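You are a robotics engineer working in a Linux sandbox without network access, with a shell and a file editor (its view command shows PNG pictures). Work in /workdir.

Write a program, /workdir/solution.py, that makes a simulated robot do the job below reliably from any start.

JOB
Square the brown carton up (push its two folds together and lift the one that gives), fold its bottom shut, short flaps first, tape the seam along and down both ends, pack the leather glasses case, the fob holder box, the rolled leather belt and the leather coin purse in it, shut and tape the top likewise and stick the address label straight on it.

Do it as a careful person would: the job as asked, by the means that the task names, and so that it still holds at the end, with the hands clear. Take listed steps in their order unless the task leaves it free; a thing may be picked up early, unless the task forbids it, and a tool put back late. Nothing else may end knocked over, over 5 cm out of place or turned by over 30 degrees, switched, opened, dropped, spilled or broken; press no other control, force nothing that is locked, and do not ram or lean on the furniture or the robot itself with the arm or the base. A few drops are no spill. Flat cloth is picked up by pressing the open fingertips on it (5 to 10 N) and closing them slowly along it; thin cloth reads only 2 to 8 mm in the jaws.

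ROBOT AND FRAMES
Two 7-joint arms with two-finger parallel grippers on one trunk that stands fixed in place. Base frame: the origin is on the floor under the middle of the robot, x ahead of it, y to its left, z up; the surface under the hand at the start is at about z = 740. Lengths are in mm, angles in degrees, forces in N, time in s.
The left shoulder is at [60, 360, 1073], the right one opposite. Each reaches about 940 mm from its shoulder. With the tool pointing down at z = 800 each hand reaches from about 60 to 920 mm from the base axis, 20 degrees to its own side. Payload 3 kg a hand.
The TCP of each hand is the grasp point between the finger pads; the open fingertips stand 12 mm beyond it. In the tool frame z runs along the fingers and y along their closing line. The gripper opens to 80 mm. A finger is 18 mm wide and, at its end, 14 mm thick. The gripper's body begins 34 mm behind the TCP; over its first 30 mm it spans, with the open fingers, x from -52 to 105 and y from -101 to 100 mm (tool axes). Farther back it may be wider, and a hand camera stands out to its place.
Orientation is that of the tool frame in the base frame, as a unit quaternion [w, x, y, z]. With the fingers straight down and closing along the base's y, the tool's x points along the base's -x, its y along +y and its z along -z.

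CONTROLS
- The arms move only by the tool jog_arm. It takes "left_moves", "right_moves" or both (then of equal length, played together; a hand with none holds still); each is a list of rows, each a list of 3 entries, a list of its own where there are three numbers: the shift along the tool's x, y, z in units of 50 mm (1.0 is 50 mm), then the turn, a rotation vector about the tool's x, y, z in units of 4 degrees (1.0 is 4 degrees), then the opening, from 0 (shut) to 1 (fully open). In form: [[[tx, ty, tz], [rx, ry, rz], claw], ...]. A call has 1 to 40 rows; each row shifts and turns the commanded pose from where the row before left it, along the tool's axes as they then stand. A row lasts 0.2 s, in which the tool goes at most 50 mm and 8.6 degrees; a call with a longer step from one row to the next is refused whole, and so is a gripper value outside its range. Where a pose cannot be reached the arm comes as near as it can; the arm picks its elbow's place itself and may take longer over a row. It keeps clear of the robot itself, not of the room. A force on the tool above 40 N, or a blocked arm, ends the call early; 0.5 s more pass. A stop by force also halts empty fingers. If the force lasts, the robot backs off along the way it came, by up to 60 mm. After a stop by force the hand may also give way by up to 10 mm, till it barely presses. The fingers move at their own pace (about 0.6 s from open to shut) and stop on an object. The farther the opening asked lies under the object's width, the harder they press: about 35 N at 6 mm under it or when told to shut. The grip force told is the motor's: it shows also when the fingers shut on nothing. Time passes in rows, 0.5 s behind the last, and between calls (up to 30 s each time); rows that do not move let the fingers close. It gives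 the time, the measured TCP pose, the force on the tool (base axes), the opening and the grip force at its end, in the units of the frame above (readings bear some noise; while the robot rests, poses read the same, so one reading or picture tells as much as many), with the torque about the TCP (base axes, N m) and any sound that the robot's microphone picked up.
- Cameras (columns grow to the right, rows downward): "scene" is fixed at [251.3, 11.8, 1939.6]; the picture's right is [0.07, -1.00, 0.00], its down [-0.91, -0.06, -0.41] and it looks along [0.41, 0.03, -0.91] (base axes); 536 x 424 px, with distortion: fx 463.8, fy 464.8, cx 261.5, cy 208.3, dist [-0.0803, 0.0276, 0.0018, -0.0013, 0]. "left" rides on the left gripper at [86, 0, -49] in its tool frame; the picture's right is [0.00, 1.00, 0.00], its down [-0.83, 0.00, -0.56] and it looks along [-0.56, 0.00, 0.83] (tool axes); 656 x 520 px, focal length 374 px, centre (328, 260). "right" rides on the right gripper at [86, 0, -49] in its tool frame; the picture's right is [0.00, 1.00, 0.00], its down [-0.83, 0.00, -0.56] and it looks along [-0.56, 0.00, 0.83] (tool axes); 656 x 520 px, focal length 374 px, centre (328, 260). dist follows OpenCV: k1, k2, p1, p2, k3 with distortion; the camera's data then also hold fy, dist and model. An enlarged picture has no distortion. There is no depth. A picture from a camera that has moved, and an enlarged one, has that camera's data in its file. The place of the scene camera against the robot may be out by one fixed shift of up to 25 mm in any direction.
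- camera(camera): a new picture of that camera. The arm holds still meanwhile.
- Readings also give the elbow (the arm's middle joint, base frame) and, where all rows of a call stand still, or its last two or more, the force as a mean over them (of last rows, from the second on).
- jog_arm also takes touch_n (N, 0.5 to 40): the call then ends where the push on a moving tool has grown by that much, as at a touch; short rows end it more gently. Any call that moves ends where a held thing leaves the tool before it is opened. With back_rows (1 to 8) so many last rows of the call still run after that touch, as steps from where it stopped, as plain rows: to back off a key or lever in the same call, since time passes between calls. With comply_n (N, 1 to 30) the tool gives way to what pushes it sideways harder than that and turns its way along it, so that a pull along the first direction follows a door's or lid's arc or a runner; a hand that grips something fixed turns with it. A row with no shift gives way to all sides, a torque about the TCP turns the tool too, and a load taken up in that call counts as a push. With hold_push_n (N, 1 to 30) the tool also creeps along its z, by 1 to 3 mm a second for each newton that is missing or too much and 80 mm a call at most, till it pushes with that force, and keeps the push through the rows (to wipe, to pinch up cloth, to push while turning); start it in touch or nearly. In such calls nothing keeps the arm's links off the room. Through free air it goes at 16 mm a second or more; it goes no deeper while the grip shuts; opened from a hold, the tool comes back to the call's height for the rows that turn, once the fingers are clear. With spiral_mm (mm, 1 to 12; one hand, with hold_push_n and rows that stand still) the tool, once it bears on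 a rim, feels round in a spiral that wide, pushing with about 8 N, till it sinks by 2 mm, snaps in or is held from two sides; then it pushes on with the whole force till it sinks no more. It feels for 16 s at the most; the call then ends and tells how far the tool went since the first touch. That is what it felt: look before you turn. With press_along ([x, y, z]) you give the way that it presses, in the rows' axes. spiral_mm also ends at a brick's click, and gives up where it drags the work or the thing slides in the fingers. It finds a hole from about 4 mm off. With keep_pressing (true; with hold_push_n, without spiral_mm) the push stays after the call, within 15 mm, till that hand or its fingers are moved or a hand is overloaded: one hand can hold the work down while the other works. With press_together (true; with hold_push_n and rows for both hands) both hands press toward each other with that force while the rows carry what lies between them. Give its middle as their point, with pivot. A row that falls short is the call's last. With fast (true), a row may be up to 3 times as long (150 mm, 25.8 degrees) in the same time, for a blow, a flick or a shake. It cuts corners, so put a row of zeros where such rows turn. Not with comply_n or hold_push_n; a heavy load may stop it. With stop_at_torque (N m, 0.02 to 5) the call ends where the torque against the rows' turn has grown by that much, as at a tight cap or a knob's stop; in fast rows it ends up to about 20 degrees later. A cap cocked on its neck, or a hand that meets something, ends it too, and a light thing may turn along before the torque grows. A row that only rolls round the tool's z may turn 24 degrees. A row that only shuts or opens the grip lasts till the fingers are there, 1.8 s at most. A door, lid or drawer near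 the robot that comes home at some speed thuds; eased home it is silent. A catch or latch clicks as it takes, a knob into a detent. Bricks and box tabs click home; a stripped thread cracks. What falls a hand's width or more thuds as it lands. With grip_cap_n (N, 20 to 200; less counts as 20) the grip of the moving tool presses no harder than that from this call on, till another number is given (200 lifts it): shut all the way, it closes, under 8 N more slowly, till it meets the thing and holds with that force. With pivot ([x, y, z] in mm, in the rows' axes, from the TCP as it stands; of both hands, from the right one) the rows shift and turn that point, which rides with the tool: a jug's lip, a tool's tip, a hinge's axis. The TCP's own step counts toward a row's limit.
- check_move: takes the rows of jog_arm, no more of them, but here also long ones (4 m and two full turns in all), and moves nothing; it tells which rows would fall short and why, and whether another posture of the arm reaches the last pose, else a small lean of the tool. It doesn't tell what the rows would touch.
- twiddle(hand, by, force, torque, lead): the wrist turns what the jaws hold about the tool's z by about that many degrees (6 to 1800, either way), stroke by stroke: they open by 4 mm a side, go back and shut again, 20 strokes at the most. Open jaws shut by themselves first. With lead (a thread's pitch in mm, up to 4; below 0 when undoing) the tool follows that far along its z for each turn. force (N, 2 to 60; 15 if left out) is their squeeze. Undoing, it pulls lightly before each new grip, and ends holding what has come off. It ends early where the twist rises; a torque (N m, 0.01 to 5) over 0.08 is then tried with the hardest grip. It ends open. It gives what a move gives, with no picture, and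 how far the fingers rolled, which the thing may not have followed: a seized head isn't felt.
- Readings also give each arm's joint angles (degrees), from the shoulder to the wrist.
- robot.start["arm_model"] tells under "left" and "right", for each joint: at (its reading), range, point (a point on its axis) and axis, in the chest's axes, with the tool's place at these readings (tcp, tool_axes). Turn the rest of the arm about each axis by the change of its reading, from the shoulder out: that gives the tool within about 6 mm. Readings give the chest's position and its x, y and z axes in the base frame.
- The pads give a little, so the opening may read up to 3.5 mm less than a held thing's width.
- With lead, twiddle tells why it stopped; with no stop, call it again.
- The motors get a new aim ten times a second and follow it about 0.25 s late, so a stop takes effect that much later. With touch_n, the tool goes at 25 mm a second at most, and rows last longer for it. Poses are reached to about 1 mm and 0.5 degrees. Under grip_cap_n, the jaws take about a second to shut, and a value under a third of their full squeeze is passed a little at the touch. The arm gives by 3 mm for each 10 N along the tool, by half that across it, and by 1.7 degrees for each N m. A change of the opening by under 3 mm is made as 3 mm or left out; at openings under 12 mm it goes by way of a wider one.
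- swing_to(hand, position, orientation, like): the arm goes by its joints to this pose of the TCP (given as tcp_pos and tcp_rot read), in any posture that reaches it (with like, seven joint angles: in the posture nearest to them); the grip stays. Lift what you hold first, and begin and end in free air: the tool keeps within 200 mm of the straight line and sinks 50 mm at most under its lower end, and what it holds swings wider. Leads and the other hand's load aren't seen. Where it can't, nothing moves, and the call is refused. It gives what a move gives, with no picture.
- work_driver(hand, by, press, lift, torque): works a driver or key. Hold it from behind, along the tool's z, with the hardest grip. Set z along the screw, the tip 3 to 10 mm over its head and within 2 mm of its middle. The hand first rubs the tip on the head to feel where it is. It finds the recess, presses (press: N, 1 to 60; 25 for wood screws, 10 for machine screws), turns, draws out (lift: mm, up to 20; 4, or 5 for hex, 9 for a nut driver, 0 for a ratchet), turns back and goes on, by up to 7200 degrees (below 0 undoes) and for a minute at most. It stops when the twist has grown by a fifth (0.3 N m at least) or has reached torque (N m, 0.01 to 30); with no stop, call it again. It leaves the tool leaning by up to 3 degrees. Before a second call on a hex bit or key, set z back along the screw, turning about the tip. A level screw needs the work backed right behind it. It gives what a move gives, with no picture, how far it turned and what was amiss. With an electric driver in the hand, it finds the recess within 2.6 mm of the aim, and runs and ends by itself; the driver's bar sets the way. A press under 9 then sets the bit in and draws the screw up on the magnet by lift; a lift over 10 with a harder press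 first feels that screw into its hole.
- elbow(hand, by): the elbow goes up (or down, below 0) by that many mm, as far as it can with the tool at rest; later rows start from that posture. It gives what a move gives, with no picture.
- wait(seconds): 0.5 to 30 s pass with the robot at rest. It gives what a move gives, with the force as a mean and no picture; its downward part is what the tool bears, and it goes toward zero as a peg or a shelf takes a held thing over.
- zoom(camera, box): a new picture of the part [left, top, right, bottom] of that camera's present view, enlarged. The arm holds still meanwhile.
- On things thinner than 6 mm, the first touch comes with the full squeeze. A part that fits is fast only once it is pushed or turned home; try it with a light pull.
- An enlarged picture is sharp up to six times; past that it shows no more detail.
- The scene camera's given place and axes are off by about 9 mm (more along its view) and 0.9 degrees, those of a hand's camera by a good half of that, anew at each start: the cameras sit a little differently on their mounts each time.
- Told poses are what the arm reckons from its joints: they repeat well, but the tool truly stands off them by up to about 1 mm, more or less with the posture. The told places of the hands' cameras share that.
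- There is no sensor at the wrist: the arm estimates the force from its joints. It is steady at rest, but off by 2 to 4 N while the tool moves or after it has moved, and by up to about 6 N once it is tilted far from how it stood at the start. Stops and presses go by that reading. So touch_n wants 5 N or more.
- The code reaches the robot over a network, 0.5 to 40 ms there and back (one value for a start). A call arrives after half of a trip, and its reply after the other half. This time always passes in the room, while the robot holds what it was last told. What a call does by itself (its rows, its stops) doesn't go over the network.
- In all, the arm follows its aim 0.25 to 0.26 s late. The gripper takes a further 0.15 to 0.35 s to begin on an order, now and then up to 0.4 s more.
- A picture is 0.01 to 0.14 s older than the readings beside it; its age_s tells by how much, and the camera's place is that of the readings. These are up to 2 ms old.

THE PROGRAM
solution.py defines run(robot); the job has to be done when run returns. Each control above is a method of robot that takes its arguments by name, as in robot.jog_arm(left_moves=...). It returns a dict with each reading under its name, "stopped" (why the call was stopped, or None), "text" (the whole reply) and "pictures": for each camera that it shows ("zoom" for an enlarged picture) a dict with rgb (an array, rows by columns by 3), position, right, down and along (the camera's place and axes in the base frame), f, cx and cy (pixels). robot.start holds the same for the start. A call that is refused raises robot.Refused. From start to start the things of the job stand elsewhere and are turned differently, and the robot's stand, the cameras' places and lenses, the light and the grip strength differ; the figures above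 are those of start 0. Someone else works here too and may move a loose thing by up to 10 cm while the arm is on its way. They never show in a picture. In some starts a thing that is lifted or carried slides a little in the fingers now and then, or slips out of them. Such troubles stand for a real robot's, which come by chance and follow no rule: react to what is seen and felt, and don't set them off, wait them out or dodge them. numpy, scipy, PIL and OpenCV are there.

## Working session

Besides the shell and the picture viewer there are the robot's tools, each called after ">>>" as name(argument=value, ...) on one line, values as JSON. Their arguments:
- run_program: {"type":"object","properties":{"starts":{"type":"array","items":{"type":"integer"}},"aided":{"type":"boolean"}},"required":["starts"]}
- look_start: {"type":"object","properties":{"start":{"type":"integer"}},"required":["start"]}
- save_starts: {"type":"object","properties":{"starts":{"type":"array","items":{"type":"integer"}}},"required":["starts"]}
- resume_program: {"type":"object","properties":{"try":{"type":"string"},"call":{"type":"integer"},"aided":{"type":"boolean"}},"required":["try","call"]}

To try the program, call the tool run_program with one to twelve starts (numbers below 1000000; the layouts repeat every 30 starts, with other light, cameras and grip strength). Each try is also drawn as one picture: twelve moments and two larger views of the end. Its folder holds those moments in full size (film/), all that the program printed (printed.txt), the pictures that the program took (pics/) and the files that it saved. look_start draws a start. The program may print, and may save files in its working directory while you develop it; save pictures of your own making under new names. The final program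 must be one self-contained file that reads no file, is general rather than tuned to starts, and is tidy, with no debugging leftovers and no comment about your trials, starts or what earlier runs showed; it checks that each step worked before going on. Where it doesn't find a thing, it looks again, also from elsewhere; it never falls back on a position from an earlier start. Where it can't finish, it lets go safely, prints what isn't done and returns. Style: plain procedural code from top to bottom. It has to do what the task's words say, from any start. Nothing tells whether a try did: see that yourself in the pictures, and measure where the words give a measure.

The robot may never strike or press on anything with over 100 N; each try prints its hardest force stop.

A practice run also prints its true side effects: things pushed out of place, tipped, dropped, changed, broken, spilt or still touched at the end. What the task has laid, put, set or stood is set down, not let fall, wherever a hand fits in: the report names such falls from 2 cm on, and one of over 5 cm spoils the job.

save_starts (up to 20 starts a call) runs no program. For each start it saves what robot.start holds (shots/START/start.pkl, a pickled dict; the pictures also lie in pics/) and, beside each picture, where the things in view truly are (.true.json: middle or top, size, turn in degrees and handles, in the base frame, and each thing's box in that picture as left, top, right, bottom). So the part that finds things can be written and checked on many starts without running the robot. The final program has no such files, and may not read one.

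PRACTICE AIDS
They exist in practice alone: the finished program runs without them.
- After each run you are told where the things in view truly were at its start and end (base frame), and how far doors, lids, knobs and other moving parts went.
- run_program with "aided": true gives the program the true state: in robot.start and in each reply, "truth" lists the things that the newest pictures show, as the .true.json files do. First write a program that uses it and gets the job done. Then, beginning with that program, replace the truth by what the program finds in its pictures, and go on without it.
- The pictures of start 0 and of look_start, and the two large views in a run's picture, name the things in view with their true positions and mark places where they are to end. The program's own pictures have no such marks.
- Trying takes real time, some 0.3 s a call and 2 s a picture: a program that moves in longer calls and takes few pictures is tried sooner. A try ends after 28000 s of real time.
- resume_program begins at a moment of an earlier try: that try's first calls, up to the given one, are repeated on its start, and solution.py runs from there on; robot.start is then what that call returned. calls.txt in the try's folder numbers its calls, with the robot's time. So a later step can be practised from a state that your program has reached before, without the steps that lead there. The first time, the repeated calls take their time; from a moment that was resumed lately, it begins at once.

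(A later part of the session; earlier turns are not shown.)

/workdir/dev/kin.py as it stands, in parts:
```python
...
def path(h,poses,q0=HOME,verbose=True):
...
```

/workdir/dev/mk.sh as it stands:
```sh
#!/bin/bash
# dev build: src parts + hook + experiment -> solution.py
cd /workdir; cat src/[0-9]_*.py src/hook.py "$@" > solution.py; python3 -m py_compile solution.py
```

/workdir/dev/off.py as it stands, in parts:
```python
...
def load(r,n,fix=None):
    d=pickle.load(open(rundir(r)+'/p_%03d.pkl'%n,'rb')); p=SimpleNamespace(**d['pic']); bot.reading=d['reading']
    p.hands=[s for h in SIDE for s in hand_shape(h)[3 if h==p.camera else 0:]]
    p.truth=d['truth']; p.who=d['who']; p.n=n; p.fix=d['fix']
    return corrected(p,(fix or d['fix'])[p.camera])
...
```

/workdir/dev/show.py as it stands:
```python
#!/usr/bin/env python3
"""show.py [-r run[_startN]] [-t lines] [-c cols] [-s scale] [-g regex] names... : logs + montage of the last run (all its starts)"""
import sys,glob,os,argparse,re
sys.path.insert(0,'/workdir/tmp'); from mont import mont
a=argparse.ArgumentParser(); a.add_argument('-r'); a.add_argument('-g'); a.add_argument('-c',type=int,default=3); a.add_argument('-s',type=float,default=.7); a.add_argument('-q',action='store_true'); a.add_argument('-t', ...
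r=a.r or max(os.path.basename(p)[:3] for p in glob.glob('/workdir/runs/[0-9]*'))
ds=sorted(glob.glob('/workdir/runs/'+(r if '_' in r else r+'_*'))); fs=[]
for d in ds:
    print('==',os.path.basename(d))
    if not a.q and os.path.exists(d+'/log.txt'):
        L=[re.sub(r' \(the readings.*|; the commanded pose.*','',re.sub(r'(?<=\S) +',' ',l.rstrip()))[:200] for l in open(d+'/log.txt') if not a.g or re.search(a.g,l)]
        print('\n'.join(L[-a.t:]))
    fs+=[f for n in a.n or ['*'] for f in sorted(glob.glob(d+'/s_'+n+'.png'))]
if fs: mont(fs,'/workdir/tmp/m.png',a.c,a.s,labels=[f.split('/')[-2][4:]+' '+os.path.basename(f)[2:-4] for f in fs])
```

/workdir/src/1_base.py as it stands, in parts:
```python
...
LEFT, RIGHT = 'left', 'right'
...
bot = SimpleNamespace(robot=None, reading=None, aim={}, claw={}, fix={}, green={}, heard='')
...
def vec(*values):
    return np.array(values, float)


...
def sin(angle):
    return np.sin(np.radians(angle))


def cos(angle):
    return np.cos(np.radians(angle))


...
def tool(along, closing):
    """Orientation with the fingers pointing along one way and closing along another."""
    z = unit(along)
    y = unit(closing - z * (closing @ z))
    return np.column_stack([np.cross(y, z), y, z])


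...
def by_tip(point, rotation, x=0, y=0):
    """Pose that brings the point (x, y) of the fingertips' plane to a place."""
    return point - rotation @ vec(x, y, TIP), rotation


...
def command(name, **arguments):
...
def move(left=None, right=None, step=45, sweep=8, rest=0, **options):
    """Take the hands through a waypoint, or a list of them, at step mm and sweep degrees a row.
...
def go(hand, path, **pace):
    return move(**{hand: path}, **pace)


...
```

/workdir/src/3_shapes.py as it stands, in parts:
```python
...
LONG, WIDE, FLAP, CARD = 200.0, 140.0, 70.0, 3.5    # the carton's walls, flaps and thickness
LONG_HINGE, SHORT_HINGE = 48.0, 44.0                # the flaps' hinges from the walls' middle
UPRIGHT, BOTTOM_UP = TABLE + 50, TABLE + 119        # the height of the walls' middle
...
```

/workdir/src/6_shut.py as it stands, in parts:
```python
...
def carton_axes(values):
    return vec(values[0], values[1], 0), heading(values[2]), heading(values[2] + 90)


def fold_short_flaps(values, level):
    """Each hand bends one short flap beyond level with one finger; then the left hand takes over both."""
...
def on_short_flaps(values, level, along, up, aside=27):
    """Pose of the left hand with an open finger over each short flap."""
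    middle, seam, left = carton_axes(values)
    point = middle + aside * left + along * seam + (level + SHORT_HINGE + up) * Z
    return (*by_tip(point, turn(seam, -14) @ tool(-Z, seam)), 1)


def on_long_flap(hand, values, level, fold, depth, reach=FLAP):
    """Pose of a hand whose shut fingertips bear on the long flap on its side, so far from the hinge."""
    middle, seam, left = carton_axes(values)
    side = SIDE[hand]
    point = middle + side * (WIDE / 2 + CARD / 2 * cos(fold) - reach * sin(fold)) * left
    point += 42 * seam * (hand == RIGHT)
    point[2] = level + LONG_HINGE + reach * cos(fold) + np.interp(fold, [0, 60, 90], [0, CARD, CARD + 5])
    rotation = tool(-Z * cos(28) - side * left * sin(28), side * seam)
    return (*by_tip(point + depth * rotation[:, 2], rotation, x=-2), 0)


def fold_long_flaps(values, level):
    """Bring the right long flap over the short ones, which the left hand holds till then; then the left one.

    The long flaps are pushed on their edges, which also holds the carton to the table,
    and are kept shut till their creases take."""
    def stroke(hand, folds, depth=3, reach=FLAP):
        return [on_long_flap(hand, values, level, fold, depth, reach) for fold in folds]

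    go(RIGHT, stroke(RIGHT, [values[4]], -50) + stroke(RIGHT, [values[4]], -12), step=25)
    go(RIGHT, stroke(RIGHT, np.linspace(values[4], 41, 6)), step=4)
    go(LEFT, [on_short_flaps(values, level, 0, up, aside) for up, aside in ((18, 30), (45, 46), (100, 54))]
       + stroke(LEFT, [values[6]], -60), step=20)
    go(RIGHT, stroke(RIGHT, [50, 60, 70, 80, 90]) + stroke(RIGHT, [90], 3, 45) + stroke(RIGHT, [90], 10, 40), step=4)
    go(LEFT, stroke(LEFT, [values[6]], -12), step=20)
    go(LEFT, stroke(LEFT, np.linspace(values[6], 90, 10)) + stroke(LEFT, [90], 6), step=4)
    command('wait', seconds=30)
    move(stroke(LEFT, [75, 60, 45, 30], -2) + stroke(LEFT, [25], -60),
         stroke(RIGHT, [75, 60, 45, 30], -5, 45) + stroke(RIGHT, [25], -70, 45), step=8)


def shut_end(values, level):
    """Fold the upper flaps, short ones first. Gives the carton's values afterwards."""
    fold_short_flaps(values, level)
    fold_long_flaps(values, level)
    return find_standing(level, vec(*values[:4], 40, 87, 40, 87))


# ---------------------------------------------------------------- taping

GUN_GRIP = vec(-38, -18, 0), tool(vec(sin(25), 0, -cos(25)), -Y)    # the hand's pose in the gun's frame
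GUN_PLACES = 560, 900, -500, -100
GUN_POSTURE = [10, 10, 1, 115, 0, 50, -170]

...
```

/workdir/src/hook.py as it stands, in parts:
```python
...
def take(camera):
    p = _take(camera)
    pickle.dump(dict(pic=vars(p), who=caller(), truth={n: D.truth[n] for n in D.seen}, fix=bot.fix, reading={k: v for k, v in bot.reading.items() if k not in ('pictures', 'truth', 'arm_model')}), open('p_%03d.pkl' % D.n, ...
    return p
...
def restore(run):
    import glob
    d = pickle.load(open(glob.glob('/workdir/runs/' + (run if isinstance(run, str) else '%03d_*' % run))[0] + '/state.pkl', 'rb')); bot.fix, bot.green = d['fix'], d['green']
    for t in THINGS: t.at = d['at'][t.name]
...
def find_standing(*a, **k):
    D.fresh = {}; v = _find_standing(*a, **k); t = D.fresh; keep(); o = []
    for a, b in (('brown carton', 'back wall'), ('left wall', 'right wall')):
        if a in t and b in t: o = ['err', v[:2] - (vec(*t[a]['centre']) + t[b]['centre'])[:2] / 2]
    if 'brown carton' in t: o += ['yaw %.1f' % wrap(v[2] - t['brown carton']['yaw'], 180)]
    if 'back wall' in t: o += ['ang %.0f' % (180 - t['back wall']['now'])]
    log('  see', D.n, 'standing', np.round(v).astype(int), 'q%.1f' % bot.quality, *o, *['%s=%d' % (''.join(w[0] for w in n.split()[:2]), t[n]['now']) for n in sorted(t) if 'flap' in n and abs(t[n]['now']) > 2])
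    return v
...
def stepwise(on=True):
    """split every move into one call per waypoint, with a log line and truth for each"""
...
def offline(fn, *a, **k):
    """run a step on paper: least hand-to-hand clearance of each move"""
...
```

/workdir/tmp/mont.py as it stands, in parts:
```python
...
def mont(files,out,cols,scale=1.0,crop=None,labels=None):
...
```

>>> run_program(starts=[0,2,6,17], aided=true)

```text
start 0: the program ran to its end; ended at 486 s after 218 calls; force stops 4, the hardest at 43 N; side effects: tape gun is still touched; picture: runs/100_start0/film.png
truly, at the start (base frame, mm): leather glasses case middle [831.0, 333.0, 761.0], turned -95.0 degrees; brown carton inside top [676.0, 53.0, 813.0], turned -82.0 degrees; fob holder box middle [736.0, 336.0, 763.0], turned -88.0 degrees; rolled leather belt middle [642.0, 389.0, 760.0], turned 118.0 degrees; leather coin purse middle [642.0, 289.0, 757.0], turned -4.0 degrees; address label middle [746.0, -430.0, 815.0], turned -55.0 degrees; brown carton back bottom flap middle [653.0, -91.0, 751.0], turned to 0.0 degrees (shut 90.0, open 0.0); brown carton back wall middle [736.0, -80.0, 751.0], turned to 178.0 degrees (shut 90.0, open 0.0); red tape gun middle [732.0, -251.0, 769.0], turned 1.0 degrees; brown carton front bottom flap middle [634.0, 47.0, 742.0], turned to 0.0 degrees (shut 90.0, open 0.0); brown carton left bottom flap middle [634.0, 78.0, 748.0], turned to 0.0 degrees (shut 90.0, open 0.0); brown carton back top flap middle [819.0, -68.0, 751.0], turned to 0.0 degrees (shut 90.0, open 0.0); brown carton left wall middle [713.0, 89.0, 748.0], turned to 2.0 degrees (shut 90.0, open 0.0)
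truly, at the end (base frame, mm): brown carton middle [645.0, -43.0, 859.0], turned -168.0 degrees; leather glasses case middle [831.0, 333.0, 761.0], turned -95.0 degrees; brown carton inside top [660.0, -113.0, 901.0], turned -168.0 degrees; fob holder box middle [736.0, 336.0, 763.0], turned -88.0 degrees; rolled leather belt middle [642.0, 389.0, 760.0], turned 118.0 degrees; leather coin purse middle [642.0, 289.0, 757.0], turned -4.0 degrees; address label middle [746.0, -430.0, 815.0], turned -55.0 degrees; red tape gun middle [712.0, -244.0, 961.0], turned -1.0 degrees; brown carton back bottom flap middle [668.0, -157.0, 929.0], turned to 51.5 degrees (shut 90.0, open 0.0); brown carton front bottom flap middle [650.0, -66.0, 934.0], turned to 41.7 degrees (shut 90.0, open 0.0); brown carton back wall middle [674.0, -184.0, 859.0], turned to 90.6 degrees (shut 90.0, open 0.0); brown carton right bottom flap middle [595.0, -128.0, 905.0], turned to 87.3 degrees (shut 90.0, open 0.0); brown carton left bottom flap middle [724.0, -99.0, 905.0], turned to 86.4 degrees (shut 90.0, open 0.0); brown carton right wall middle [560.0, -135.0, 859.0], turned to 89.4 degrees (shut 90.0, open 0.0); brown carton back top flap middle [674.0, -183.0, 775.0], turned to 2.0 degrees (shut 90.0, open 0.0); brown carton right top flap middle [560.0, -135.0, 779.0], turned to 0.1 degrees (shut 90.0, open 0.0)
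truly, parts that move: brown carton back bottom flap turns from 90 (shut) to 0 (open) degrees: 0 at the start, -7 to 90.4 on the way, 51.5 at the end; brown carton back wall turns from 90 (shut) to 0 (open) degrees: 178 at the start, 45 to 178 on the way, 90.6 at the end; brown carton front bottom flap turns from 90 (shut) to 0 (open) degrees: 0 at the start, -6.6 to 71.7 on the way, 41.7 at the end; brown carton left bottom flap turns from 90 (shut) to 0 (open) degrees: 0 at the start, 0 to 119.3 on the way, 86.4 at the end; brown carton back top flap turns from 90 (shut) to 0 (open) degrees: 0 at the start, -0.2 to 3.8 on the way, 2 at the end; brown carton left wall turns from 90 (shut) to 0 (open) degrees: 2 at the start, 2 to 135 on the way, 89.4 at the end; brown carton left top flap turns from 90 (shut) to 0 (open) degrees: 0 at the start, 0 to 0 on the way, 0 at the end; brown carton front top flap turns from 90 (shut) to 0 (open) degrees: 0 at the start, -1.2 to 1.7 on the way, 0.6 at the end
Trying again, because stopped in row 28 (left hand): the force on the tool passed its limit at 40 N (the readings are from after the stop); the commanded pose is now the measured one.
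Trying again, because stopped in row 27 (left hand): the force on the tool passed its limit at 40 N (the readings are from after the stop); the commanded pose is now the measured one.
Trying again, because stopped in row 6 (left hand): the force on the tool passed its limit at 43 N (the readings are from after the stop); the commanded pose is now the measured one.
Trying again, because stopped in row 28 (left hand): the force on the tool passed its limit at 40 N (the readings are from after the stop); the commanded pose is now the measured one.
Trying again, because stopped in row 18 (right hand): the arm was blocked (forearm on the other arm); the commanded pose is now the measured one.

start 2: the program ran to its end; ended at 371 s after 195 calls; force stops 0; side effects: none; picture: runs/100_start2/film.png
truly, at the start (base frame, mm): brown carton middle [706.0, 116.0, 742.0], turned -86.0 degrees; leather glasses case middle [825.0, 345.0, 761.0], turned -94.0 degrees; brown carton inside top [665.0, 113.0, 813.0], turned -86.0 degrees; fob holder box middle [730.0, 346.0, 763.0], turned -87.0 degrees; rolled leather belt middle [636.0, 398.0, 760.0], turned 119.0 degrees; leather coin purse middle [637.0, 298.0, 757.0], turned -3.0 degrees; address label middle [809.0, -433.0, 815.0], turned -95.0 degrees; brown carton back bottom flap middle [633.0, -30.0, 751.0], turned to 0.0 degrees (shut 90.0, open 0.0); brown carton back wall middle [717.0, -24.0, 751.0], turned to 178.0 degrees (shut 90.0, open 0.0); red tape gun middle [730.0, -269.0, 769.0], turned 7.0 degrees; brown carton back top flap middle [800.0, -18.0, 751.0], turned to 0.0 degrees (shut 90.0, open 0.0); brown carton front bottom flap middle [623.0, 110.0, 742.0], turned to 0.0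 degrees (shut 90.0, open 0.0); brown carton left bottom flap middle [625.0, 140.0, 748.0], turned to 0.0 degrees (shut 90.0, open 0.0); brown carton left wall middle [704.0, 146.0, 748.0], turned to 2.0 degrees (shut 90.0, open 0.0); brown carton front top flap middle [790.0, 122.0, 742.0], turned to 0.0 degrees (shut 90.0, open 0.0); order board middle [730.0, 346.0, 743.0], turned -91.0 degrees
truly, at the end (base frame, mm): brown carton middle [650.0, 9.0, 859.0], turned 177.0 degrees; leather glasses case middle [825.0, 345.0, 761.0], turned -94.0 degrees; brown carton inside top [647.0, -63.0, 901.0], turned 177.0 degrees; fob holder box middle [730.0, 346.0, 763.0], turned -87.0 degrees; rolled leather belt middle [636.0, 398.0, 760.0], turned 119.0 degrees; leather coin purse middle [637.0, 298.0, 757.0], turned -3.0 degrees; address label middle [809.0, -433.0, 815.0], turned -95.0 degrees; brown carton back bottom flap middle [638.0, -106.0, 929.0], turned to 52.9 degrees (shut 90.0, open 0.0); brown carton back wall middle [637.0, -134.0, 859.0], turned to 92.6 degrees (shut 90.0, open 0.0); brown carton left bottom flap middle [710.0, -64.0, 904.0], turned to 88.3 degrees (shut 90.0, open 0.0); brown carton right bottom flap middle [577.0, -61.0, 904.0], turned to 88.6 degrees (shut 90.0, open 0.0); brown carton front bottom flap middle [649.0, -14.0, 934.0], turned to 41.5 degrees (shut 90.0, open 0.0); label feeder middle [835.0, -435.0, 777.0], turned -95.0 degrees; brown carton back top flap middle [637.0, -133.0, 775.0], turned to 1.5 degrees (shut 90.0, open 0.0); brown carton left wall middle [745.0, -68.0, 859.0], turned to 87.4 degrees (shut 90.0, open 0.0); brown carton right wall middle [542.0, -57.0, 859.0], turned to 87.4 degrees (shut 90.0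, open 0.0)
truly, parts that move: brown carton back bottom flap turns from 90 (shut) to 0 (open) degrees: 0 at the start, -6.9 to 90.4 on the way, 52.9 at the end; brown carton back wall turns from 90 (shut) to 0 (open) degrees: 178 at the start, 45 to 178 on the way, 92.6 at the end; brown carton back top flap turns from 90 (shut) to 0 (open) degrees: 0 at the start, 0 to 3.5 on the way, 1.5 at the end; brown carton front bottom flap turns from 90 (shut) to 0 (open) degrees: 0 at the start, -5.5 to 72.3 on the way, 41.5 at the end; brown carton left bottom flap turns from 90 (shut) to 0 (open) degrees: 0 at the start, 0 to 119.8 on the way, 88.3 at the end; brown carton left wall turns from 90 (shut) to 0 (open) degrees: 2 at the start, 2 to 135 on the way, 87.4 at the end; brown carton front top flap turns from 90 (shut) to 0 (open) degrees: 0 at the start, -0.2 to 1.7 on the way, 1.4 at the end; brown carton left top flap turns from 90 (shut) to 0 (open) degrees: 0 at the start, 0 to 0 on the way, 0 at the end
Trying again, because stopped in row 16 (right hand): the held thing left the tool; the commanded pose is now the measured one.
Trying again, because the tape gun was not found.
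Trying again, because the tape gun was not found.
Trying again, because the tape gun was not found.
Trying again, because the tape gun was not found.
Trying again, because the tape gun was not found.
Trying again, because the tape gun was not found.

start 6: the program ran to its end; ended at 413 s after 184 calls; force stops 3, the hardest at 48 N; side effects: tape gun is still touched; picture: runs/100_start6/film.png
truly, at the start (base frame, mm): brown carton middle [710.0, 84.0, 742.0], turned -113.0 degrees; leather glasses case middle [835.0, 342.0, 761.0], turned -94.0 degrees; brown carton inside top [671.0, 100.0, 813.0], turned -113.0 degrees; fob holder box middle [740.0, 345.0, 763.0], turned -87.0 degrees; rolled leather belt middle [646.0, 397.0, 760.0], turned 119.0 degrees; leather coin purse middle [647.0, 297.0, 757.0], turned -3.0 degrees; address label middle [788.0, -418.0, 815.0], turned -120.0 degrees; brown carton right bottom flap middle [570.0, -42.0, 744.0], turned to -0.0 degrees (shut 90.0, open 0.0); brown carton back bottom flap middle [578.0, -13.0, 751.0], turned to 0.0 degrees (shut 90.0, open 0.0); brown carton back wall middle [656.0, -45.0, 751.0], turned to 178.0 degrees (shut 90.0, open 0.0); order board middle [740.0, 345.0, 743.0], turned -91.0 degrees; brown carton left bottom flap middle [648.0, 142.0, 748.0], turned to 0.0 degrees (shut 90.0, open 0.0); brown carton back top flap middle [733.0, -78.0, 751.0], turned to 0.0 degrees (shut 90.0, open 0.0); brown carton front bottom flap middle [632.0, 116.0, 742.0], turned to 0.0 degrees (shut 90.0, open 0.0); brown carton left wall middle [721.0, 111.0, 748.0], turned to 2.0 degrees (shut 90.0, open 0.0); red tape gun middle [728.0, -249.0, 769.0], turned -1.0 degrees
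truly, at the end (base frame, mm): brown carton middle [618.0, -42.0, 859.0], turned -179.0 degrees; leather glasses case middle [835.0, 342.0, 761.0], turned -94.0 degrees; brown carton inside top [619.0, -114.0, 901.0], turned -179.0 degrees; fob holder box middle [740.0, 345.0, 763.0], turned -87.0 degrees; rolled leather belt middle [646.0, 397.0, 760.0], turned 119.0 degrees; leather coin purse middle [647.0, 297.0, 757.0], turned -3.0 degrees; address label middle [788.0, -418.0, 815.0], turned -120.0 degrees; red tape gun middle [701.0, -249.0, 1025.0], turned -1.0 degrees; brown carton back bottom flap middle [617.0, -158.0, 929.0], turned to 52.3 degrees (shut 90.0, open 0.0); brown carton front bottom flap middle [618.0, -66.0, 934.0], turned to 41.7 degrees (shut 90.0, open 0.0); brown carton right bottom flap middle [552.0, -115.0, 905.0], turned to 87.4 degrees (shut 90.0, open 0.0); brown carton back wall middle [618.0, -186.0, 859.0], turned to 90.7 degrees (shut 90.0, open 0.0); brown carton left bottom flap middle [684.0, -113.0, 905.0], turned to 86.5 degrees (shut 90.0, open 0.0); brown carton right wall middle [516.0, -115.0, 859.0], turned to 89.3 degrees (shut 90.0, open 0.0); brown carton right top flap middle [516.0, -115.0, 779.0], turned to 0.2 degrees (shut 90.0, open 0.0); brown carton front top flap middle [618.0, -43.0, 775.0], turned to 1.6 degrees (shut 90.0, open 0.0)
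truly, parts that move: brown carton right bottom flap turns from 90 (shut) to 0 (open) degrees: -0 at the start, -0 to 117.4 on the way, 87.4 at the end; brown carton back bottom flap turns from 90 (shut) to 0 (open) degrees: 0 at the start, -6.8 to 90.4 on the way, 52.3 at the end; brown carton back wall turns from 90 (shut) to 0 (open) degrees: 178 at the start, 45 to 178 on the way, 90.7 at the end; brown carton left bottom flap turns from 90 (shut) to 0 (open) degrees: 0 at the start, 0 to 117.7 on the way, 86.5 at the end; brown carton back top flap turns from 90 (shut) to 0 (open) degrees: 0 at the start, -1 to 3.7 on the way, -0.9 at the end; brown carton front bottom flap turns from 90 (shut) to 0 (open) degrees: 0 at the start, -4.7 to 73.8 on the way, 41.7 at the end; brown carton left wall turns from 90 (shut) to 0 (open) degrees: 2 at the start, 2 to 135 on the way, 89.3 at the end; brown carton left top flap turns from 90 (shut) to 0 (open) degrees: 0 at the start, -0.1 to 0 on the way, -0.1 at the end
Trying again, because stopped in row 28 (left hand): the force on the tool passed its limit at 41 N (the readings are from after the stop); the commanded pose is now the measured one.
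Trying again, because the tape gun slid in the fingers.
Trying again, because stopped in row 21 (right hand): the force on the tool passed its limit at 46 N (the readings are from after the stop); the commanded pose is now the measured one.

start 17: the program ran to its end; ended at 1259 s after 562 calls; force stops 4, the hardest at 52 N; side effects: none; picture: runs/100_start17/film.png
truly, at the start (base frame, mm): brown carton middle [730.0, 102.0, 742.0], turned -107.0 degrees; leather glasses case middle [825.0, 349.0, 761.0], turned -92.0 degrees; brown carton inside top [689.0, 114.0, 813.0], turned -107.0 degrees; fob holder box middle [730.0, 347.0, 763.0], turned -85.0 degrees; rolled leather belt middle [634.0, 395.0, 760.0], turned 121.0 degrees; leather coin purse middle [639.0, 295.0, 757.0], turned -1.0 degrees; address label middle [753.0, -390.0, 815.0], turned -95.0 degrees; order board middle [730.0, 347.0, 743.0], turned -89.0 degrees; brown carton back bottom flap middle [609.0, -8.0, 751.0], turned to 0.0 degrees (shut 90.0, open 0.0); brown carton left bottom flap middle [662.0, 154.0, 748.0], turned to 0.0 degrees (shut 90.0, open 0.0); brown carton back wall middle [690.0, -32.0, 751.0], turned to 178.0 degrees (shut 90.0, open 0.0); brown carton front bottom flap middle [649.0, 126.0, 742.0], turned to 0.0 degrees (shut 90.0, open 0.0); brown carton left wall middle [738.0, 131.0, 748.0], turned to 2.0 degrees (shut 90.0, open 0.0); brown carton back top flap middle [770.0, -56.0, 751.0], turned to 0.0 degrees (shut 90.0, open 0.0); red tape gun middle [740.0, -250.0, 769.0], turned 0.0 degrees; brown carton left top flap middle [815.0, 108.0, 748.0], turned to 0.0 degrees (shut 90.0, open 0.0)
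truly, at the end (base frame, mm): brown carton middle [652.0, 23.0, 790.0], turned -6.0 degrees; address label middle [650.0, -21.0, 840.0], turned -97.0 degrees; brown carton back top flap middle [642.0, -84.0, 838.0], turned to 90.2 degrees (shut 90.0, open 0.0); brown carton front top flap middle [649.0, -12.0, 838.0], turned to 90.3 degrees (shut 90.0, open 0.0); brown carton left top flap middle [580.0, -41.0, 834.0], turned to 89.9 degrees (shut 90.0, open 0.0); brown carton right top flap middle [711.0, -55.0, 834.0], turned to 89.9 degrees (shut 90.0, open 0.0); brown carton back wall middle [638.0, -120.0, 790.0], turned to 90.3 degrees (shut 90.0, open 0.0); brown carton left wall middle [544.0, -38.0, 790.0], turned to 89.7 degrees (shut 90.0, open 0.0); brown carton right wall middle [747.0, -59.0, 790.0], turned to 89.7 degrees (shut 90.0, open 0.0); red tape gun middle [739.0, -256.0, 769.0], turned -1.0 degrees; label feeder middle [779.0, -392.0, 777.0], turned -95.0 degrees
truly, parts that move: brown carton back bottom flap turns from 90 (shut) to 0 (open) degrees: 0 at the start, -7.2 to 90.4 on the way, 90 at the end; brown carton left bottom flap turns from 90 (shut) to 0 (open) degrees: 0 at the start, 0 to 118.4 on the way, 89.7 at the end; brown carton back wall turns from 90 (shut) to 0 (open) degrees: 178 at the start, 45 to 178 on the way, 90.3 at the end; brown carton front bottom flap turns from 90 (shut) to 0 (open) degrees: 0 at the start, -4.5 to 90.4 on the way, 90 at the end; brown carton left wall turns from 90 (shut) to 0 (open) degrees: 2 at the start, 2 to 135 on the way, 89.7 at the end; brown carton back top flap turns from 90 (shut) to 0 (open) degrees: 0 at the start, -113.9 to 90.4 on the way, 90.2 at the end; brown carton left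 top flap turns from 90 (shut) to 0 (open) degrees: 0 at the start, -0.2 to 107.4 on the way, 89.9 at the end; brown carton front top flap turns from 90 (shut) to 0 (open) degrees: 0 at the start, -114.4 to 90.3 on the way, 90.3 at the end
Trying again, because stopped in row 5 (left hand): the force on the tool passed its limit at 40 N (the readings are from after the stop); the commanded pose is now the measured one.
Trying again, because stopped in row 28 (left hand): the force on the tool passed its limit at 41 N (the readings are from after the stop); the commanded pose is now the measured one.
Trying again, because stopped in row 22 (right hand): the force on the tool passed its limit at 52 N (the readings are from after the stop); the commanded pose is now the measured one.
Trying again, because the tape gun was missed.
Trying again, because the tape gun was missed.
Trying again, because stopped in row 28 (left hand): the force on the tool passed its limit at 40 N (the readings are from after the stop); the commanded pose is now the measured one.
```

```bash
cd /workdir; python3 dev/show.py -g 'STAGE|RETRY|FAIL|!|slip|real|taped' -t 24 -s 0.45 -c 6 fail 4end 2packed 'retry*' | grep -v 'touch\|snap'
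```

```text
== 100_start0
STAGE shut 122
  ! 140 ['stopped in row 28 (left hand): the force on the tool passed its limit at 40 N
  FAIL lay_tape:990 [ 20 26 21 108 -23 37 51] [582.1 -60.2 939. ] F [1.6 1.8 7.5]
RETRY 140 stopped in row 28 (left hand): the force on the tool passed its limit at 40 N (the reading
  ! 174 ['stopped in row 27 (left hand): the force on the tool passed its limit at 40 N
  FAIL lay_tape:990 [ 22 30 22 101 -26 42 62] [584.2 -90.5 939.3] F [2.2 1.3 7.1]
RETRY 174 stopped in row 27 (left hand): the force on the tool passed its limit at 40 N (the reading
  ! 182 ['stopped in row 6 (left hand): the force on the tool passed its limit at 43 N
  FAIL withdraw:541 [ 19 19 26 98 -17 50 54] [ -10 2 18 132 -12 22 -163] [ 585. -90.6 1077.1] [ 645.6 -275.8 1026.2] F [0.5 1.2 4.2] [-0.7 0.4 -1.6]
RETRY 182 stopped in row 6 (left hand): the force on the tool passed its limit at 43 N
  ! 211 ['stopped in row 28 (left hand): the force on the tool passed its limit at 40 N
  FAIL lay_tape:990 [ 24 32 21 98 -27 45 66] [ 589.9 -102. 939.4] F [2.6 0. 6.9]
RETRY 211 stopped in row 28 (left hand): the force on the tool passed its limit at 40 N (the reading
  ! 215 ['stopped in row 18 (right hand): the arm was blocked (forearm on the other arm)
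  FAIL put_gun_back:950 [ 2 12 7 123 -5 27 -167] [ 673.4 -263.7 977.1] F [-2.9 1.2 -3.1]
RETRY 215 stopped in row 18 (right hand): the arm was blocked (forearm on the other arm); the comman
  ! 217 ['stopped in row 1 (left hand): the arm was blocked (hand on the other arm)
  FAIL back_off:176 [ 1 14 8 121 -5 32 -166] [ 674.1 -260.7 971.4] F [ 6.9 2.1 -8. ]
FAILED stopped in row 1 (left hand): the arm was blocked (hand on the other arm)
real s 456 robot s 486 calls 218
== 100_start17
RETRY 219 the tape gun was missed
RETRY 242 the tape gun was missed
  ! 272 ['stopped in row 28 (left hand): the force on the tool passed its limit at 40 N
  FAIL lay_tape:990 [ 22 28 23 106 -26 40 57] [566.2 -86.9 938.5] F [ 0.1 -0.4 4.5]
RETRY 272 stopped in row 28 (left hand): the force on the tool passed its limit at 40 N (the reading
  slip 308 2038
  taped 341 True [63 62 58 61 63 66 69 70 67 68 62 59 57 86 86 2]
STAGE taped 341
STAGE spread 371
STAGE packed 435
STAGE shut 472
  slip 492 1971
  taped 525 True [65 64 61 61 64 66 69 70 67 65 68 67 63 87 84 83]
STAGE taped 525
STAGE labelled True
real s 1290 robot s 1259 calls 562
== 100_start2
STAGE shut 122
  ! 138 ['heard: thud', 'stopped in row 16 (right hand): the held thing left the tool
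  FAIL lay_tape:988 [ -3 23 4 94 69 72 -122] [ 742.1 -190. 1122.2] F [ 0.2 1.8 -1.7]
RETRY 138 stopped in row 16 (right hand): the held thing left the tool
RETRY 148 the tape gun was not found
RETRY 157 the tape gun was not found
RETRY 166 the tape gun was not found
RETRY 175 the tape gun was not found
RETRY 184 the tape gun was not found
RETRY 193 the tape gun was not found
FAILED the tape gun could not be put back
real s 341 robot s 370 calls 195
== 100_start6
STAGE shut 122
  ! 140 ['stopped in row 28 (left hand): the force on the tool passed its limit at 41 N
  FAIL lay_tape:990 [ 19 27 22 107 -26 40 54] [579.5 -63.5 938.2] F [-0.7 -0.3 7.8]
RETRY 140 stopped in row 28 (left hand): the force on the tool passed its limit at 41 N (the reading
  slip 176 14824
RETRY 176 the tape gun slid in the fingers
  ! 181 ['stopped in row 21 (right hand): the force on the tool passed its limit at 46 N
  FAIL put_gun_back:950 [ -3 23 9 129 -28 4 -147] [ 665.5 -263.2 880.5] F [ 1.2 -1.9 2.3]
RETRY 181 stopped in row 21 (right hand): the force on the tool passed its limit at 46 N (the readin
  ! 183 ['stopped in row 12 (right hand): the force on the tool passed its limit at 48 N
  FAIL back_off:176 [ -13 5 21 129 -16 20 -157] [ 662.9 -268.2 1021.3] F [ 2.6 -1.4 -5.4]
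FAILED stopped in row 12 (right hand): the force on the tool passed its limit at 48 N
real s 395 robot s 413 calls 184
```

```bash
cd /workdir; python3 - <<'E'
import sys,pickle,glob; sys.path.insert(0,'tmp'); from mont import mont
from PIL import Image
P=lambda r,n: Image.fromarray(pickle.load(open('runs/%s/p_%03d.pkl'%(r,n),'rb'))['pic']['rgb'])
print([f[-7:-4] for f in sorted(glob.glob('runs/100_start2/p_*'))][-24:-14],[f[-7:-4] for f in sorted(glob.glob('runs/100_start6/p_*'))][-8:])
a=sorted(glob.glob('runs/100_start2/p_*')); a=[int(f[-7:-4]) for f in a if 139<int(f[-7:-4])<149]
b=[int(f[-7:-4]) for f in sorted(glob.glob('runs/100_start6/p_*'))][-2:]
mont(['runs/100_start2/s_retry138.png']+[P('100_start2',n) for n in a[:2]]+[P('100_start6',n) for n in b]+['runs/100_start6/s_retry176.png'],'tmp/m.png',3,.7)
for n in a[:2]: print([(k,v['centre'],v['yaw'],v['tilt']) for k,v in pickle.load(open('runs/100_start2/p_%03d.pkl'%n,'rb'))['truth'].items() if 'gun' in k])
E
grep -h 'tape gun' runs/100_start2/log.txt | sed -n '1,8p' | cut -c1-120
```

```text
['121', '122', '127', '129', '131', '135', '144', '146', '148', '153'] ['151', '155', '156', '161', '163', '165', '169', '176']
[]
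[]
  see 28 tape gun [ 729.6 -267.5    7.7] q1.6 err [-0.4  1.5  0.7]
  see 127 tape gun [ 730.8 -268.5    7.5] q1.8 err [0.8 0.5 0.5]
  see 129 tape gun [ 731.  -268.2    7.4] q1.8 err [1.  0.8 0.4]
  see 131 tape gun [ 731.4 -268.2    7.4] q1.8 err [1.4 0.8 0.4]
  see 144 tape gun [ 817.1 -269.2 -101.1] q0.0 err [ -49.9 -101.2   66.9]
  see 146 tape gun [ 808.1 -395.2 -101.1] q0.0 err [ -58.9 -227.2   66.9]
  see 148 tape gun [ 907.1 -458.2 -101.1] q0.0 err [  40.1 -290.2   66.9]
RETRY 148 the tape gun was not found
```

View /workdir/tmp/m.png

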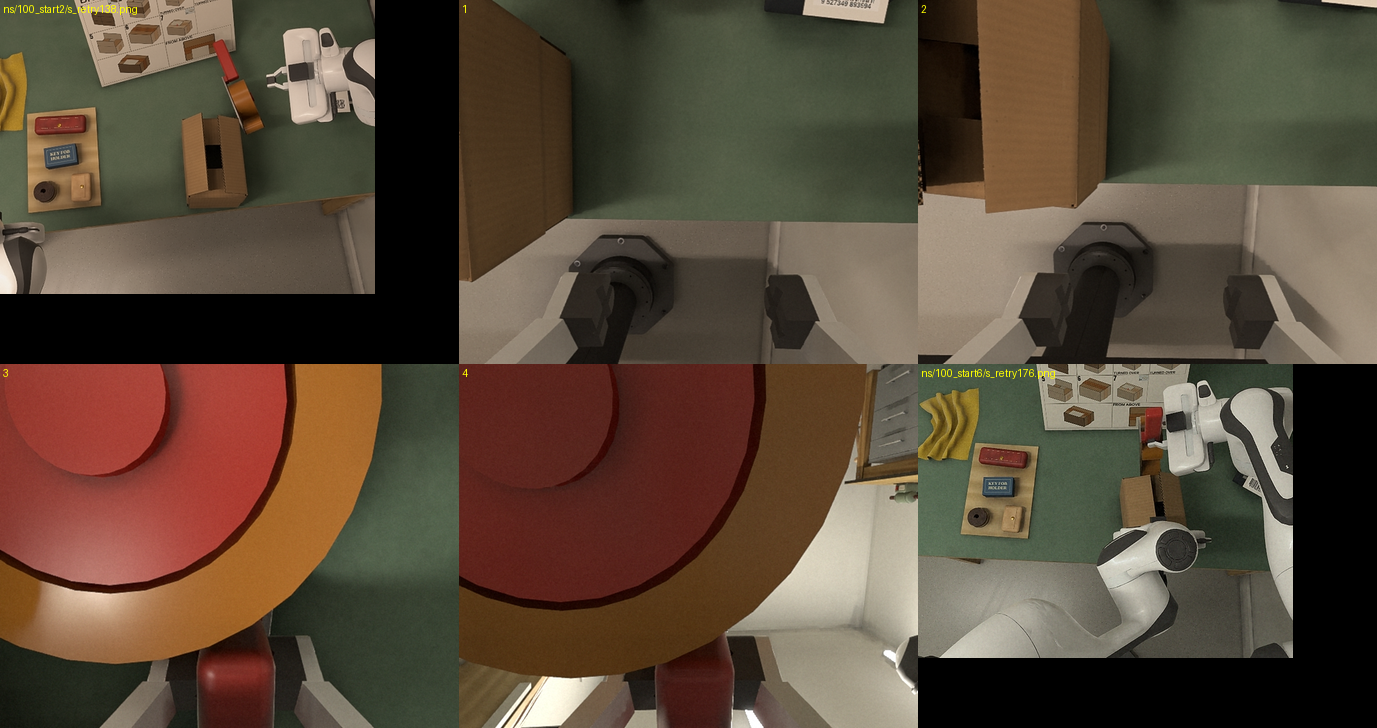

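```bash
cd /workdir; grep standing runs/100_start0/log.txt | head -4 | cut -c1-100; python3 - <<'E'
import sys; sys.path.insert(0,'tmp'); from sub import sub
sub('src/6_shut.py',"fold, depth, reach=FLAP):\n    \"\"\"Pose","fold, depth, reach=FLAP, lean=28):\n    \"\"\"Pose")
sub('src/6_shut.py',"rotation = tool(-Z * cos(28) - side * left * sin(28), side * seam)","rotation = tool(-Z * cos(lean) - side * left * sin(lean), side * seam)")
sub('src/6_shut.py',"""    def stroke(hand, folds, depth=3, reach=FLAP):
        return [on_long_flap(hand, values, level, fold, depth, reach) for fold in folds]""","""    def stroke(hand, folds, depth=3, reach=FLAP, lean=28):
        return [on_long_flap(hand, values, level, fold, depth, reach, lean) for fold in folds]""")
sub('src/6_shut.py',"""    go(RIGHT, stroke(RIGHT, [50, 60, 70, 80, 90]) + stroke(RIGHT, [90], 3, 45) + stroke(RIGHT, [90], 10, 40), step=4)
""","""    go(RIGHT, stroke(RIGHT, [50, 60, 70, 80, 90]) + stroke(RIGHT, [90], 2, 36)
       + stroke(RIGHT, [90], 3, 32, 12) + stroke(RIGHT, [90], 12, 32, 12), step=4, sweep=4)
""")
sub('src/6_shut.py',"stroke(RIGHT, [75, 60, 45, 30], -5, 45) + stroke(RIGHT, [25], -70, 45), step=8)","stroke(RIGHT, [75, 60, 45, 30], -8, 36) + stroke(RIGHT, [25], -80, 36), step=8)")
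E
cat > dev/x3.py <<'E'
def main():
    restore('100_start0')
    v=find_standing(BOTTOM_UP,vec(648,-35,0,91,0,0,0,0))
    fold_short_flaps(v,BOTTOM_UP)
    stepwise(2)
    fold_long_flaps(v,BOTTOM_UP)
    stepwise(False)
    find_standing(BOTTOM_UP, vec(*v[:4], 40, 87, 40, 87))
E
dev/mk.sh dev/x3.py; python3 - <<'E'
exec(open('/workdir/dev/paper.py').read())
v=vec(648,-35,0,90,0,0,0,0); command=lambda *a,**k:None
bot.aim[LEFT]=on_short_flaps(v,BOTTOM_UP,0,0)[:2]
offline(fold_long_flaps,v,BOTTOM_UP)
E
```

```text
  see 71 standing [643  -5  90  37   0   0   1   1] q1.7 err [0.6 0.8] yaw -0.1 ang 38
79 squeeze_standing:719 r (620 -83 867) e(0 -2 -1) F(-4 -4 -0) o0 
  see 87 standing [644   0  41  98   1   1  -1   0] q1.5 err [-1.6  0.1] yaw -0.2 ang 98
  see 99 standing [649 -34   0  91   3   1   1   0] q1.5 err [0.9 0. ] yaw 0.4 ang 91
fold_long_flaps:64 gap 15 L.box R.f1 at 6.00
fold_long_flaps:65 gap 16 L.box R.f1 at 0.25
fold_long_flaps:70 gap 4 L.slab R.box at 11.00
fold_long_flaps:72 gap 12 L.box R.box at 0.25
```

```bash
cd /workdir; python3 - <<'E'
import sys; sys.path.insert(0,'tmp'); from sub import sub
sub('src/6_shut.py',"stroke(RIGHT, [90], 3, 32, 12) + stroke(RIGHT, [90], 12, 32, 12)","stroke(RIGHT, [90], 3, 27, 14) + stroke(RIGHT, [90], 12, 27, 14)")
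sub('src/6_shut.py',"stroke(LEFT, [90], 6), step=4)","stroke(LEFT, [90], 4), step=4)")
E
dev/mk.sh dev/x3.py; python3 - <<'E'
exec(open('/workdir/dev/paper.py').read())
v=vec(648,-35,0,90,0,0,0,0); command=lambda *a,**k:None
bot.aim[LEFT]=on_short_flaps(v,BOTTOM_UP,0,0)[:2]
offline(fold_long_flaps,v,BOTTOM_UP)
E
```

```text
fold_long_flaps:64 gap 15 L.box R.f1 at 6.00
fold_long_flaps:65 gap 16 L.box R.f1 at 0.25
fold_long_flaps:70 gap 11 L.slab R.box at 9.00
fold_long_flaps:72 gap 12 L.box R.box at 0.25
```

>>> resume_program(try="100_start0", call=99, aided=true)

```text
start 0: the program ran to its end; ended at 334 s after 95 calls; force stops 0; side effects: none; picture: runs/101_start0/film.png
truly, at the start (base frame, mm): leather glasses case middle [831.0, 333.0, 761.0], turned -95.0 degrees; brown carton inside top [676.0, 53.0, 813.0], turned -82.0 degrees; fob holder box middle [736.0, 336.0, 763.0], turned -88.0 degrees; rolled leather belt middle [642.0, 389.0, 760.0], turned 118.0 degrees; leather coin purse middle [642.0, 289.0, 757.0], turned -4.0 degrees; address label middle [746.0, -430.0, 815.0], turned -55.0 degrees; brown carton back bottom flap middle [653.0, -91.0, 751.0], turned to 0.0 degrees (shut 90.0, open 0.0); brown carton back wall middle [736.0, -80.0, 751.0], turned to 178.0 degrees (shut 90.0, open 0.0); red tape gun middle [732.0, -251.0, 769.0], turned 1.0 degrees; brown carton front bottom flap middle [634.0, 47.0, 742.0], turned to 0.0 degrees (shut 90.0, open 0.0); brown carton left bottom flap middle [634.0, 78.0, 748.0], turned to 0.0 degrees (shut 90.0, open 0.0); brown carton back top flap middle [819.0, -68.0, 751.0], turned to 0.0 degrees (shut 90.0, open 0.0); brown carton left wall middle [713.0, 89.0, 748.0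], turned to 2.0 degrees (shut 90.0, open 0.0)
truly, at the end (base frame, mm): brown carton middle [652.0, -1.0, 859.0], turned 175.0 degrees; leather glasses case middle [831.0, 333.0, 761.0], turned -95.0 degrees; brown carton inside top [646.0, -73.0, 901.0], turned 175.0 degrees; fob holder box middle [736.0, 336.0, 763.0], turned -88.0 degrees; rolled leather belt middle [642.0, 389.0, 760.0], turned 118.0 degrees; leather coin purse middle [642.0, 289.0, 757.0], turned -4.0 degrees; address label middle [746.0, -430.0, 815.0], turned -55.0 degrees; brown carton back bottom flap middle [636.0, -115.0, 929.0], turned to 52.9 degrees (shut 90.0, open 0.0); brown carton front bottom flap middle [650.0, -22.0, 936.0], turned to 35.8 degrees (shut 90.0, open 0.0); brown carton right bottom flap middle [577.0, -68.0, 904.0], turned to 88.6 degrees (shut 90.0, open 0.0); brown carton left bottom flap middle [709.0, -76.0, 904.0], turned to 88.1 degrees (shut 90.0, open 0.0); brown carton back wall middle [634.0, -144.0, 859.0], turned to 92.5 degrees (shut 90.0, open 0.0); brown carton right wall middle [541.0, -64.0, 859.0], turned to 87.5 degrees (shut 90.0, open 0.0); brown carton back top flap middle [634.0, -143.0, 775.0], turned to 0.7 degrees (shut 90.0, open 0.0); brown carton right top flap middle [542.0, -64.0, 779.0], turned to 0.1 degrees (shut 90.0, open 0.0); brown carton front top flap middle [652.0, -2.0, 775.0], turned to 1.3 degrees (shut 90.0, open 0.0)
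truly, parts that move: brown carton back bottom flap turns from 90 (shut) to 0 (open) degrees: 0 at the start, -7 to 90.4 on the way, 52.9 at the end; brown carton back wall turns from 90 (shut) to 0 (open) degrees: 178 at the start, 45 to 178 on the way, 92.5 at the end; brown carton front bottom flap turns from 90 (shut) to 0 (open) degrees: 0 at the start, -6.6 to 62.7 on the way, 35.8 at the end; brown carton left bottom flap turns from 90 (shut) to 0 (open) degrees: 0 at the start, 0 to 118.2 on the way, 88.1 at the end; brown carton back top flap turns from 90 (shut) to 0 (open) degrees: 0 at the start, 0 to 3 on the way, 0.7 at the end; brown carton left wall turns from 90 (shut) to 0 (open) degrees: 2 at the start, 2 to 135 on the way, 87.5 at the end; brown carton left top flap turns from 90 (shut) to 0 (open) degrees: 0 at the start, 0 to 0 on the way, 0 at the end; brown carton front top flap turns from 90 (shut) to 0 (open) degrees: 0 at the start, 0 to 2.5 on the way, 1.3 at the end
```

```bash
cd /workdir; python3 dev/show.py -t 52 | paste - - | sed 's/fold_long_flaps//; s/ o0//; s/## [0-9]*//' | cut -c1-150
```

```text
== 101_start0	   @652,37,859 y176.0 t90 bbf=70 bw=92 lbf=87 rbf=89
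46 :847 r (693 -42 936) e(2 -0 3) F(-2 -2 3)	   @651,38,859 y176.0 t90 bbf=80 bw=92 lbf=88 rbf=89
48 :847 r (692 -40 925) e(1 0 3) F(-3 -0 4)	   @650,38,859 y176.0 t90 bbf=89 bw=92 lbf=89 rbf=89
50 :847 r (692 -73 926) e(1 2 2) F(-2 2 2)	   @651,7,859 y175.0 t90 bbf=88 btf=3 bw=92 lbf=89 rbf=89
52 :847 r (692 -80 926) e(1 1 2) F(-3 1 4)	   @655,-3,859 y173.0 t90 bbf=87 bw=92 lbf=89 rbf=89
54 :847 r (692 -78 923) e(2 1 8) F(-2 -2 12)	   @655,-2,859 y173.0 t90 bbf=90 bw=92 ftf=1 lbf=90 rbf=90
56 :849 l (647 49 996) e(-1 -1 -1) F(-0 1 1)	   @655,-1,859 y173.0 t90 bbf=90 bw=92 ftf=1 lbf=90 rbf=90
58 :850 l (648 42 984) e(-0 -0 0) F(-1 0 2)	   @655,-1,859 y173.0 t90 bbf=90 bw=92 ftf=1 lbf=90 rbf=90
60 :850 l (647 30 983) e(-1 -1 -0) F(0 1 1)	   @655,-1,859 y173.0 t90 bbf=90 bw=92 ftf=1 lbf=90 rbf=90
62 :850 l (648 18 980) e(-1 -0 -1) F(-0 -0 0)	   @655,-1,859 y173.0 t90 bbf=90 bw=92 ftf=1 lbf=90 rbf=90
64 :850 l (648 7 977) e(-0 -0 1) F(-1 3 3)	   @655,-2,859 y173.0 t90 bbf=90 bw=92 fbf=7 lbf=90 rbf=90
66 :850 l (648 -2 972) e(-0 1 2) F(-2 6 6)	   @655,-3,859 y173.0 t90 bbf=90 bw=92 fbf=15 lbf=90 rbf=90
68 :850 l (649 -9 962) e(0 2 1) F(0 6 5)	   @655,-3,859 y173.0 t90 bbf=90 bw=92 fbf=25 lbf=90 rbf=90
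70 :850 l (648 -18 956) e(-1 -0 4) F(-2 4 10)	   @655,-2,859 y173.0 t90 bbf=90 bw=92 fbf=38 lbf=90 rbf=90
72 :850 l (647 -25 946) e(-1 -1 3) F(-2 1 10)	   @655,-1,859 y173.0 t90 bbf=90 bw=92 fbf=51 ftf=1 lbf=90 rbf=90
74 :850 l (647 -29 939) e(-1 -2 6) F(-4 0 14)	   @655,-1,859 y173.0 t90 bbf=90 bw=92 fbf=61 ftf=2 lbf=90 rbf=90
76 :850 l (647 -30 938) e(-1 -2 16) F(-10 3 33)	   @655,-2,859 y173.0 t90 bbf=90 bw=92 fbf=62 lbf=90 rbf=90
78 :850 l (647 -30 938) e(-1 -1 16) F(-10 4 34)	   @655,-2,859 y173.0 t90 bbf=90 bw=92 fbf=62 lbf=90 rbf=90
81 :852 l (648 -23 943) e(-1 -0 0) F(1 1 3)	81 fold_long_flaps:852 r (692 -81 941) e(1 0 2) F(-3 -1 -1) o0
   @655,1,859 y174.0 t90 bbf=75 bw=92 fbf=55 ftf=2 lbf=88 rbf=89	83 :852 l (647 -16 956) e(-1 -0 -1) F(1 1 0)
83 :852 r (692 -84 946) e(0 1 1) F(-3 2 0)	   @652,-1,859 y175.0 t90 bbf=70 bw=92 fbf=37 lbf=88 rbf=89
85 :852 l (648 -5 970) e(-1 -1 -1) F(-0 0 -0)	85 fold_long_flaps:852 r (692 -90 952) e(1 1 0) F(-1 1 -0) o0
   @652,-1,859 y175.0 t90 bbf=64 bw=92 fbf=35 lbf=88 rbf=88	87 :852 l (648 10 980) e(-0 -1 -1) F(1 0 1)
87 :852 r (691 -98 957) e(0 1 0) F(-1 1 0)	   @652,-1,859 y175.0 t90 bbf=57 bw=92 fbf=35 lbf=88 rbf=88
89 :852 l (647 43 1034) e(-1 0 -1) F(-0 0 2)	89 fold_long_flaps:852 r (692 -134 1022) e(0 1 0) F(-2 1 -2) o0
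   @652,-1,859 y175.0 t90 bbf=52 bw=92 fbf=35 lbf=88 rbf=88	  see 95 standing [643 -72 -4 88 59 90 36 89] q1.6 err [-0.2 0.2] yaw 0.6 ang 88 bb=52 fb=
real s 149 robot s 334 calls 95	
```

```bash
cd /workdir; python3 - <<'E'
s=open('src/6_shut.py').read()
a=s.index('def on_long_flap'); b=s.index('def shut_end')
s=s[:a]+'''def fold_long_flaps(values, level):
    """Bring the right long flap over the short ones, which the left hand holds till then; then the left one.

    Both are kept shut till their creases take."""
    middle, seam, left = carton_axes(values)
    hinges = middle + (level + LONG_HINGE) * Z

    def on_face(fold, press, lean=28):
        point = hinges + 42 * seam + (38 * sin(fold) - (CARD - press) * cos(fold) - WIDE / 2) * left
        point[2] += 38 * cos(fold) + (2 - press) * sin(fold) + 18 * max(0, sin(lean + fold - 90))
        return (*by_tip(point, tool(-Z * cos(lean) + left * sin(lean), -seam), x=-9), 0)

    def on_edge(fold, press):
        point = hinges + (WIDE / 2 + CARD / 2 * cos(fold) - FLAP * sin(fold)) * left
        point[2] += FLAP * cos(fold) + np.interp(fold, [0, 60, 90], [0, CARD, CARD + 5])
        rotation = tool(-Z * cos(28) - left * sin(28), seam)
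        return (*by_tip(point + press * rotation[:, 2], rotation, x=-2), 0)

    place, rotation, _ = on_face(values[4], -16)
    go(RIGHT, [(place + 70 * Z - 10 * left, rotation, 0), (place, rotation)], step=25)
    go(RIGHT, [on_face(fold, 1) for fold in np.linspace(values[4], 42, 6)], step=4)
    go(LEFT, [on_short_flaps(values, level, 0, up, aside) for up, aside in ((18, 30), (45, 46), (100, 54))]
       + [on_edge(values[6], -60)], step=20)
    go(RIGHT, [on_face(50, 2, 20), on_face(60, 2, 14), on_face(75, 3, 14), on_face(90, 7, 14)], step=3, sweep=3)
    go(LEFT, on_edge(values[6], -12), step=20)
    go(LEFT, [on_edge(fold, 3) for fold in np.linspace(values[6], 90, 10)] + [on_edge(90, 5)], step=4)
    command('wait', seconds=30)
    move([on_edge(fold, -2) for fold in (75, 60, 45, 30)] + [on_edge(25, -60)],
         [on_face(fold, -2) for fold in (75, 60, 45, 30)] + [on_face(45, -80)], step=8)


'''+s[b:]
open('src/6_shut.py','w').write(s)
E
dev/mk.sh dev/x3.py; python3 - <<'E'
exec(open('/workdir/dev/paper.py').read())
v=vec(648,-35,0,90,0,0,0,0); command=lambda *a,**k:None
bot.aim[LEFT]=on_short_flaps(v,BOTTOM_UP,0,0)[:2]
offline(fold_long_flaps,v,BOTTOM_UP)
E
```

```text
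fold_long_flaps:64 gap 34 L.box R.box at 6.00
fold_long_flaps:65 gap 33 L.box R.box at 1.00
fold_long_flaps:69 gap 10 L.slab R.box at 9.00
fold_long_flaps:71 gap 12 L.box R.box at 0.25
```

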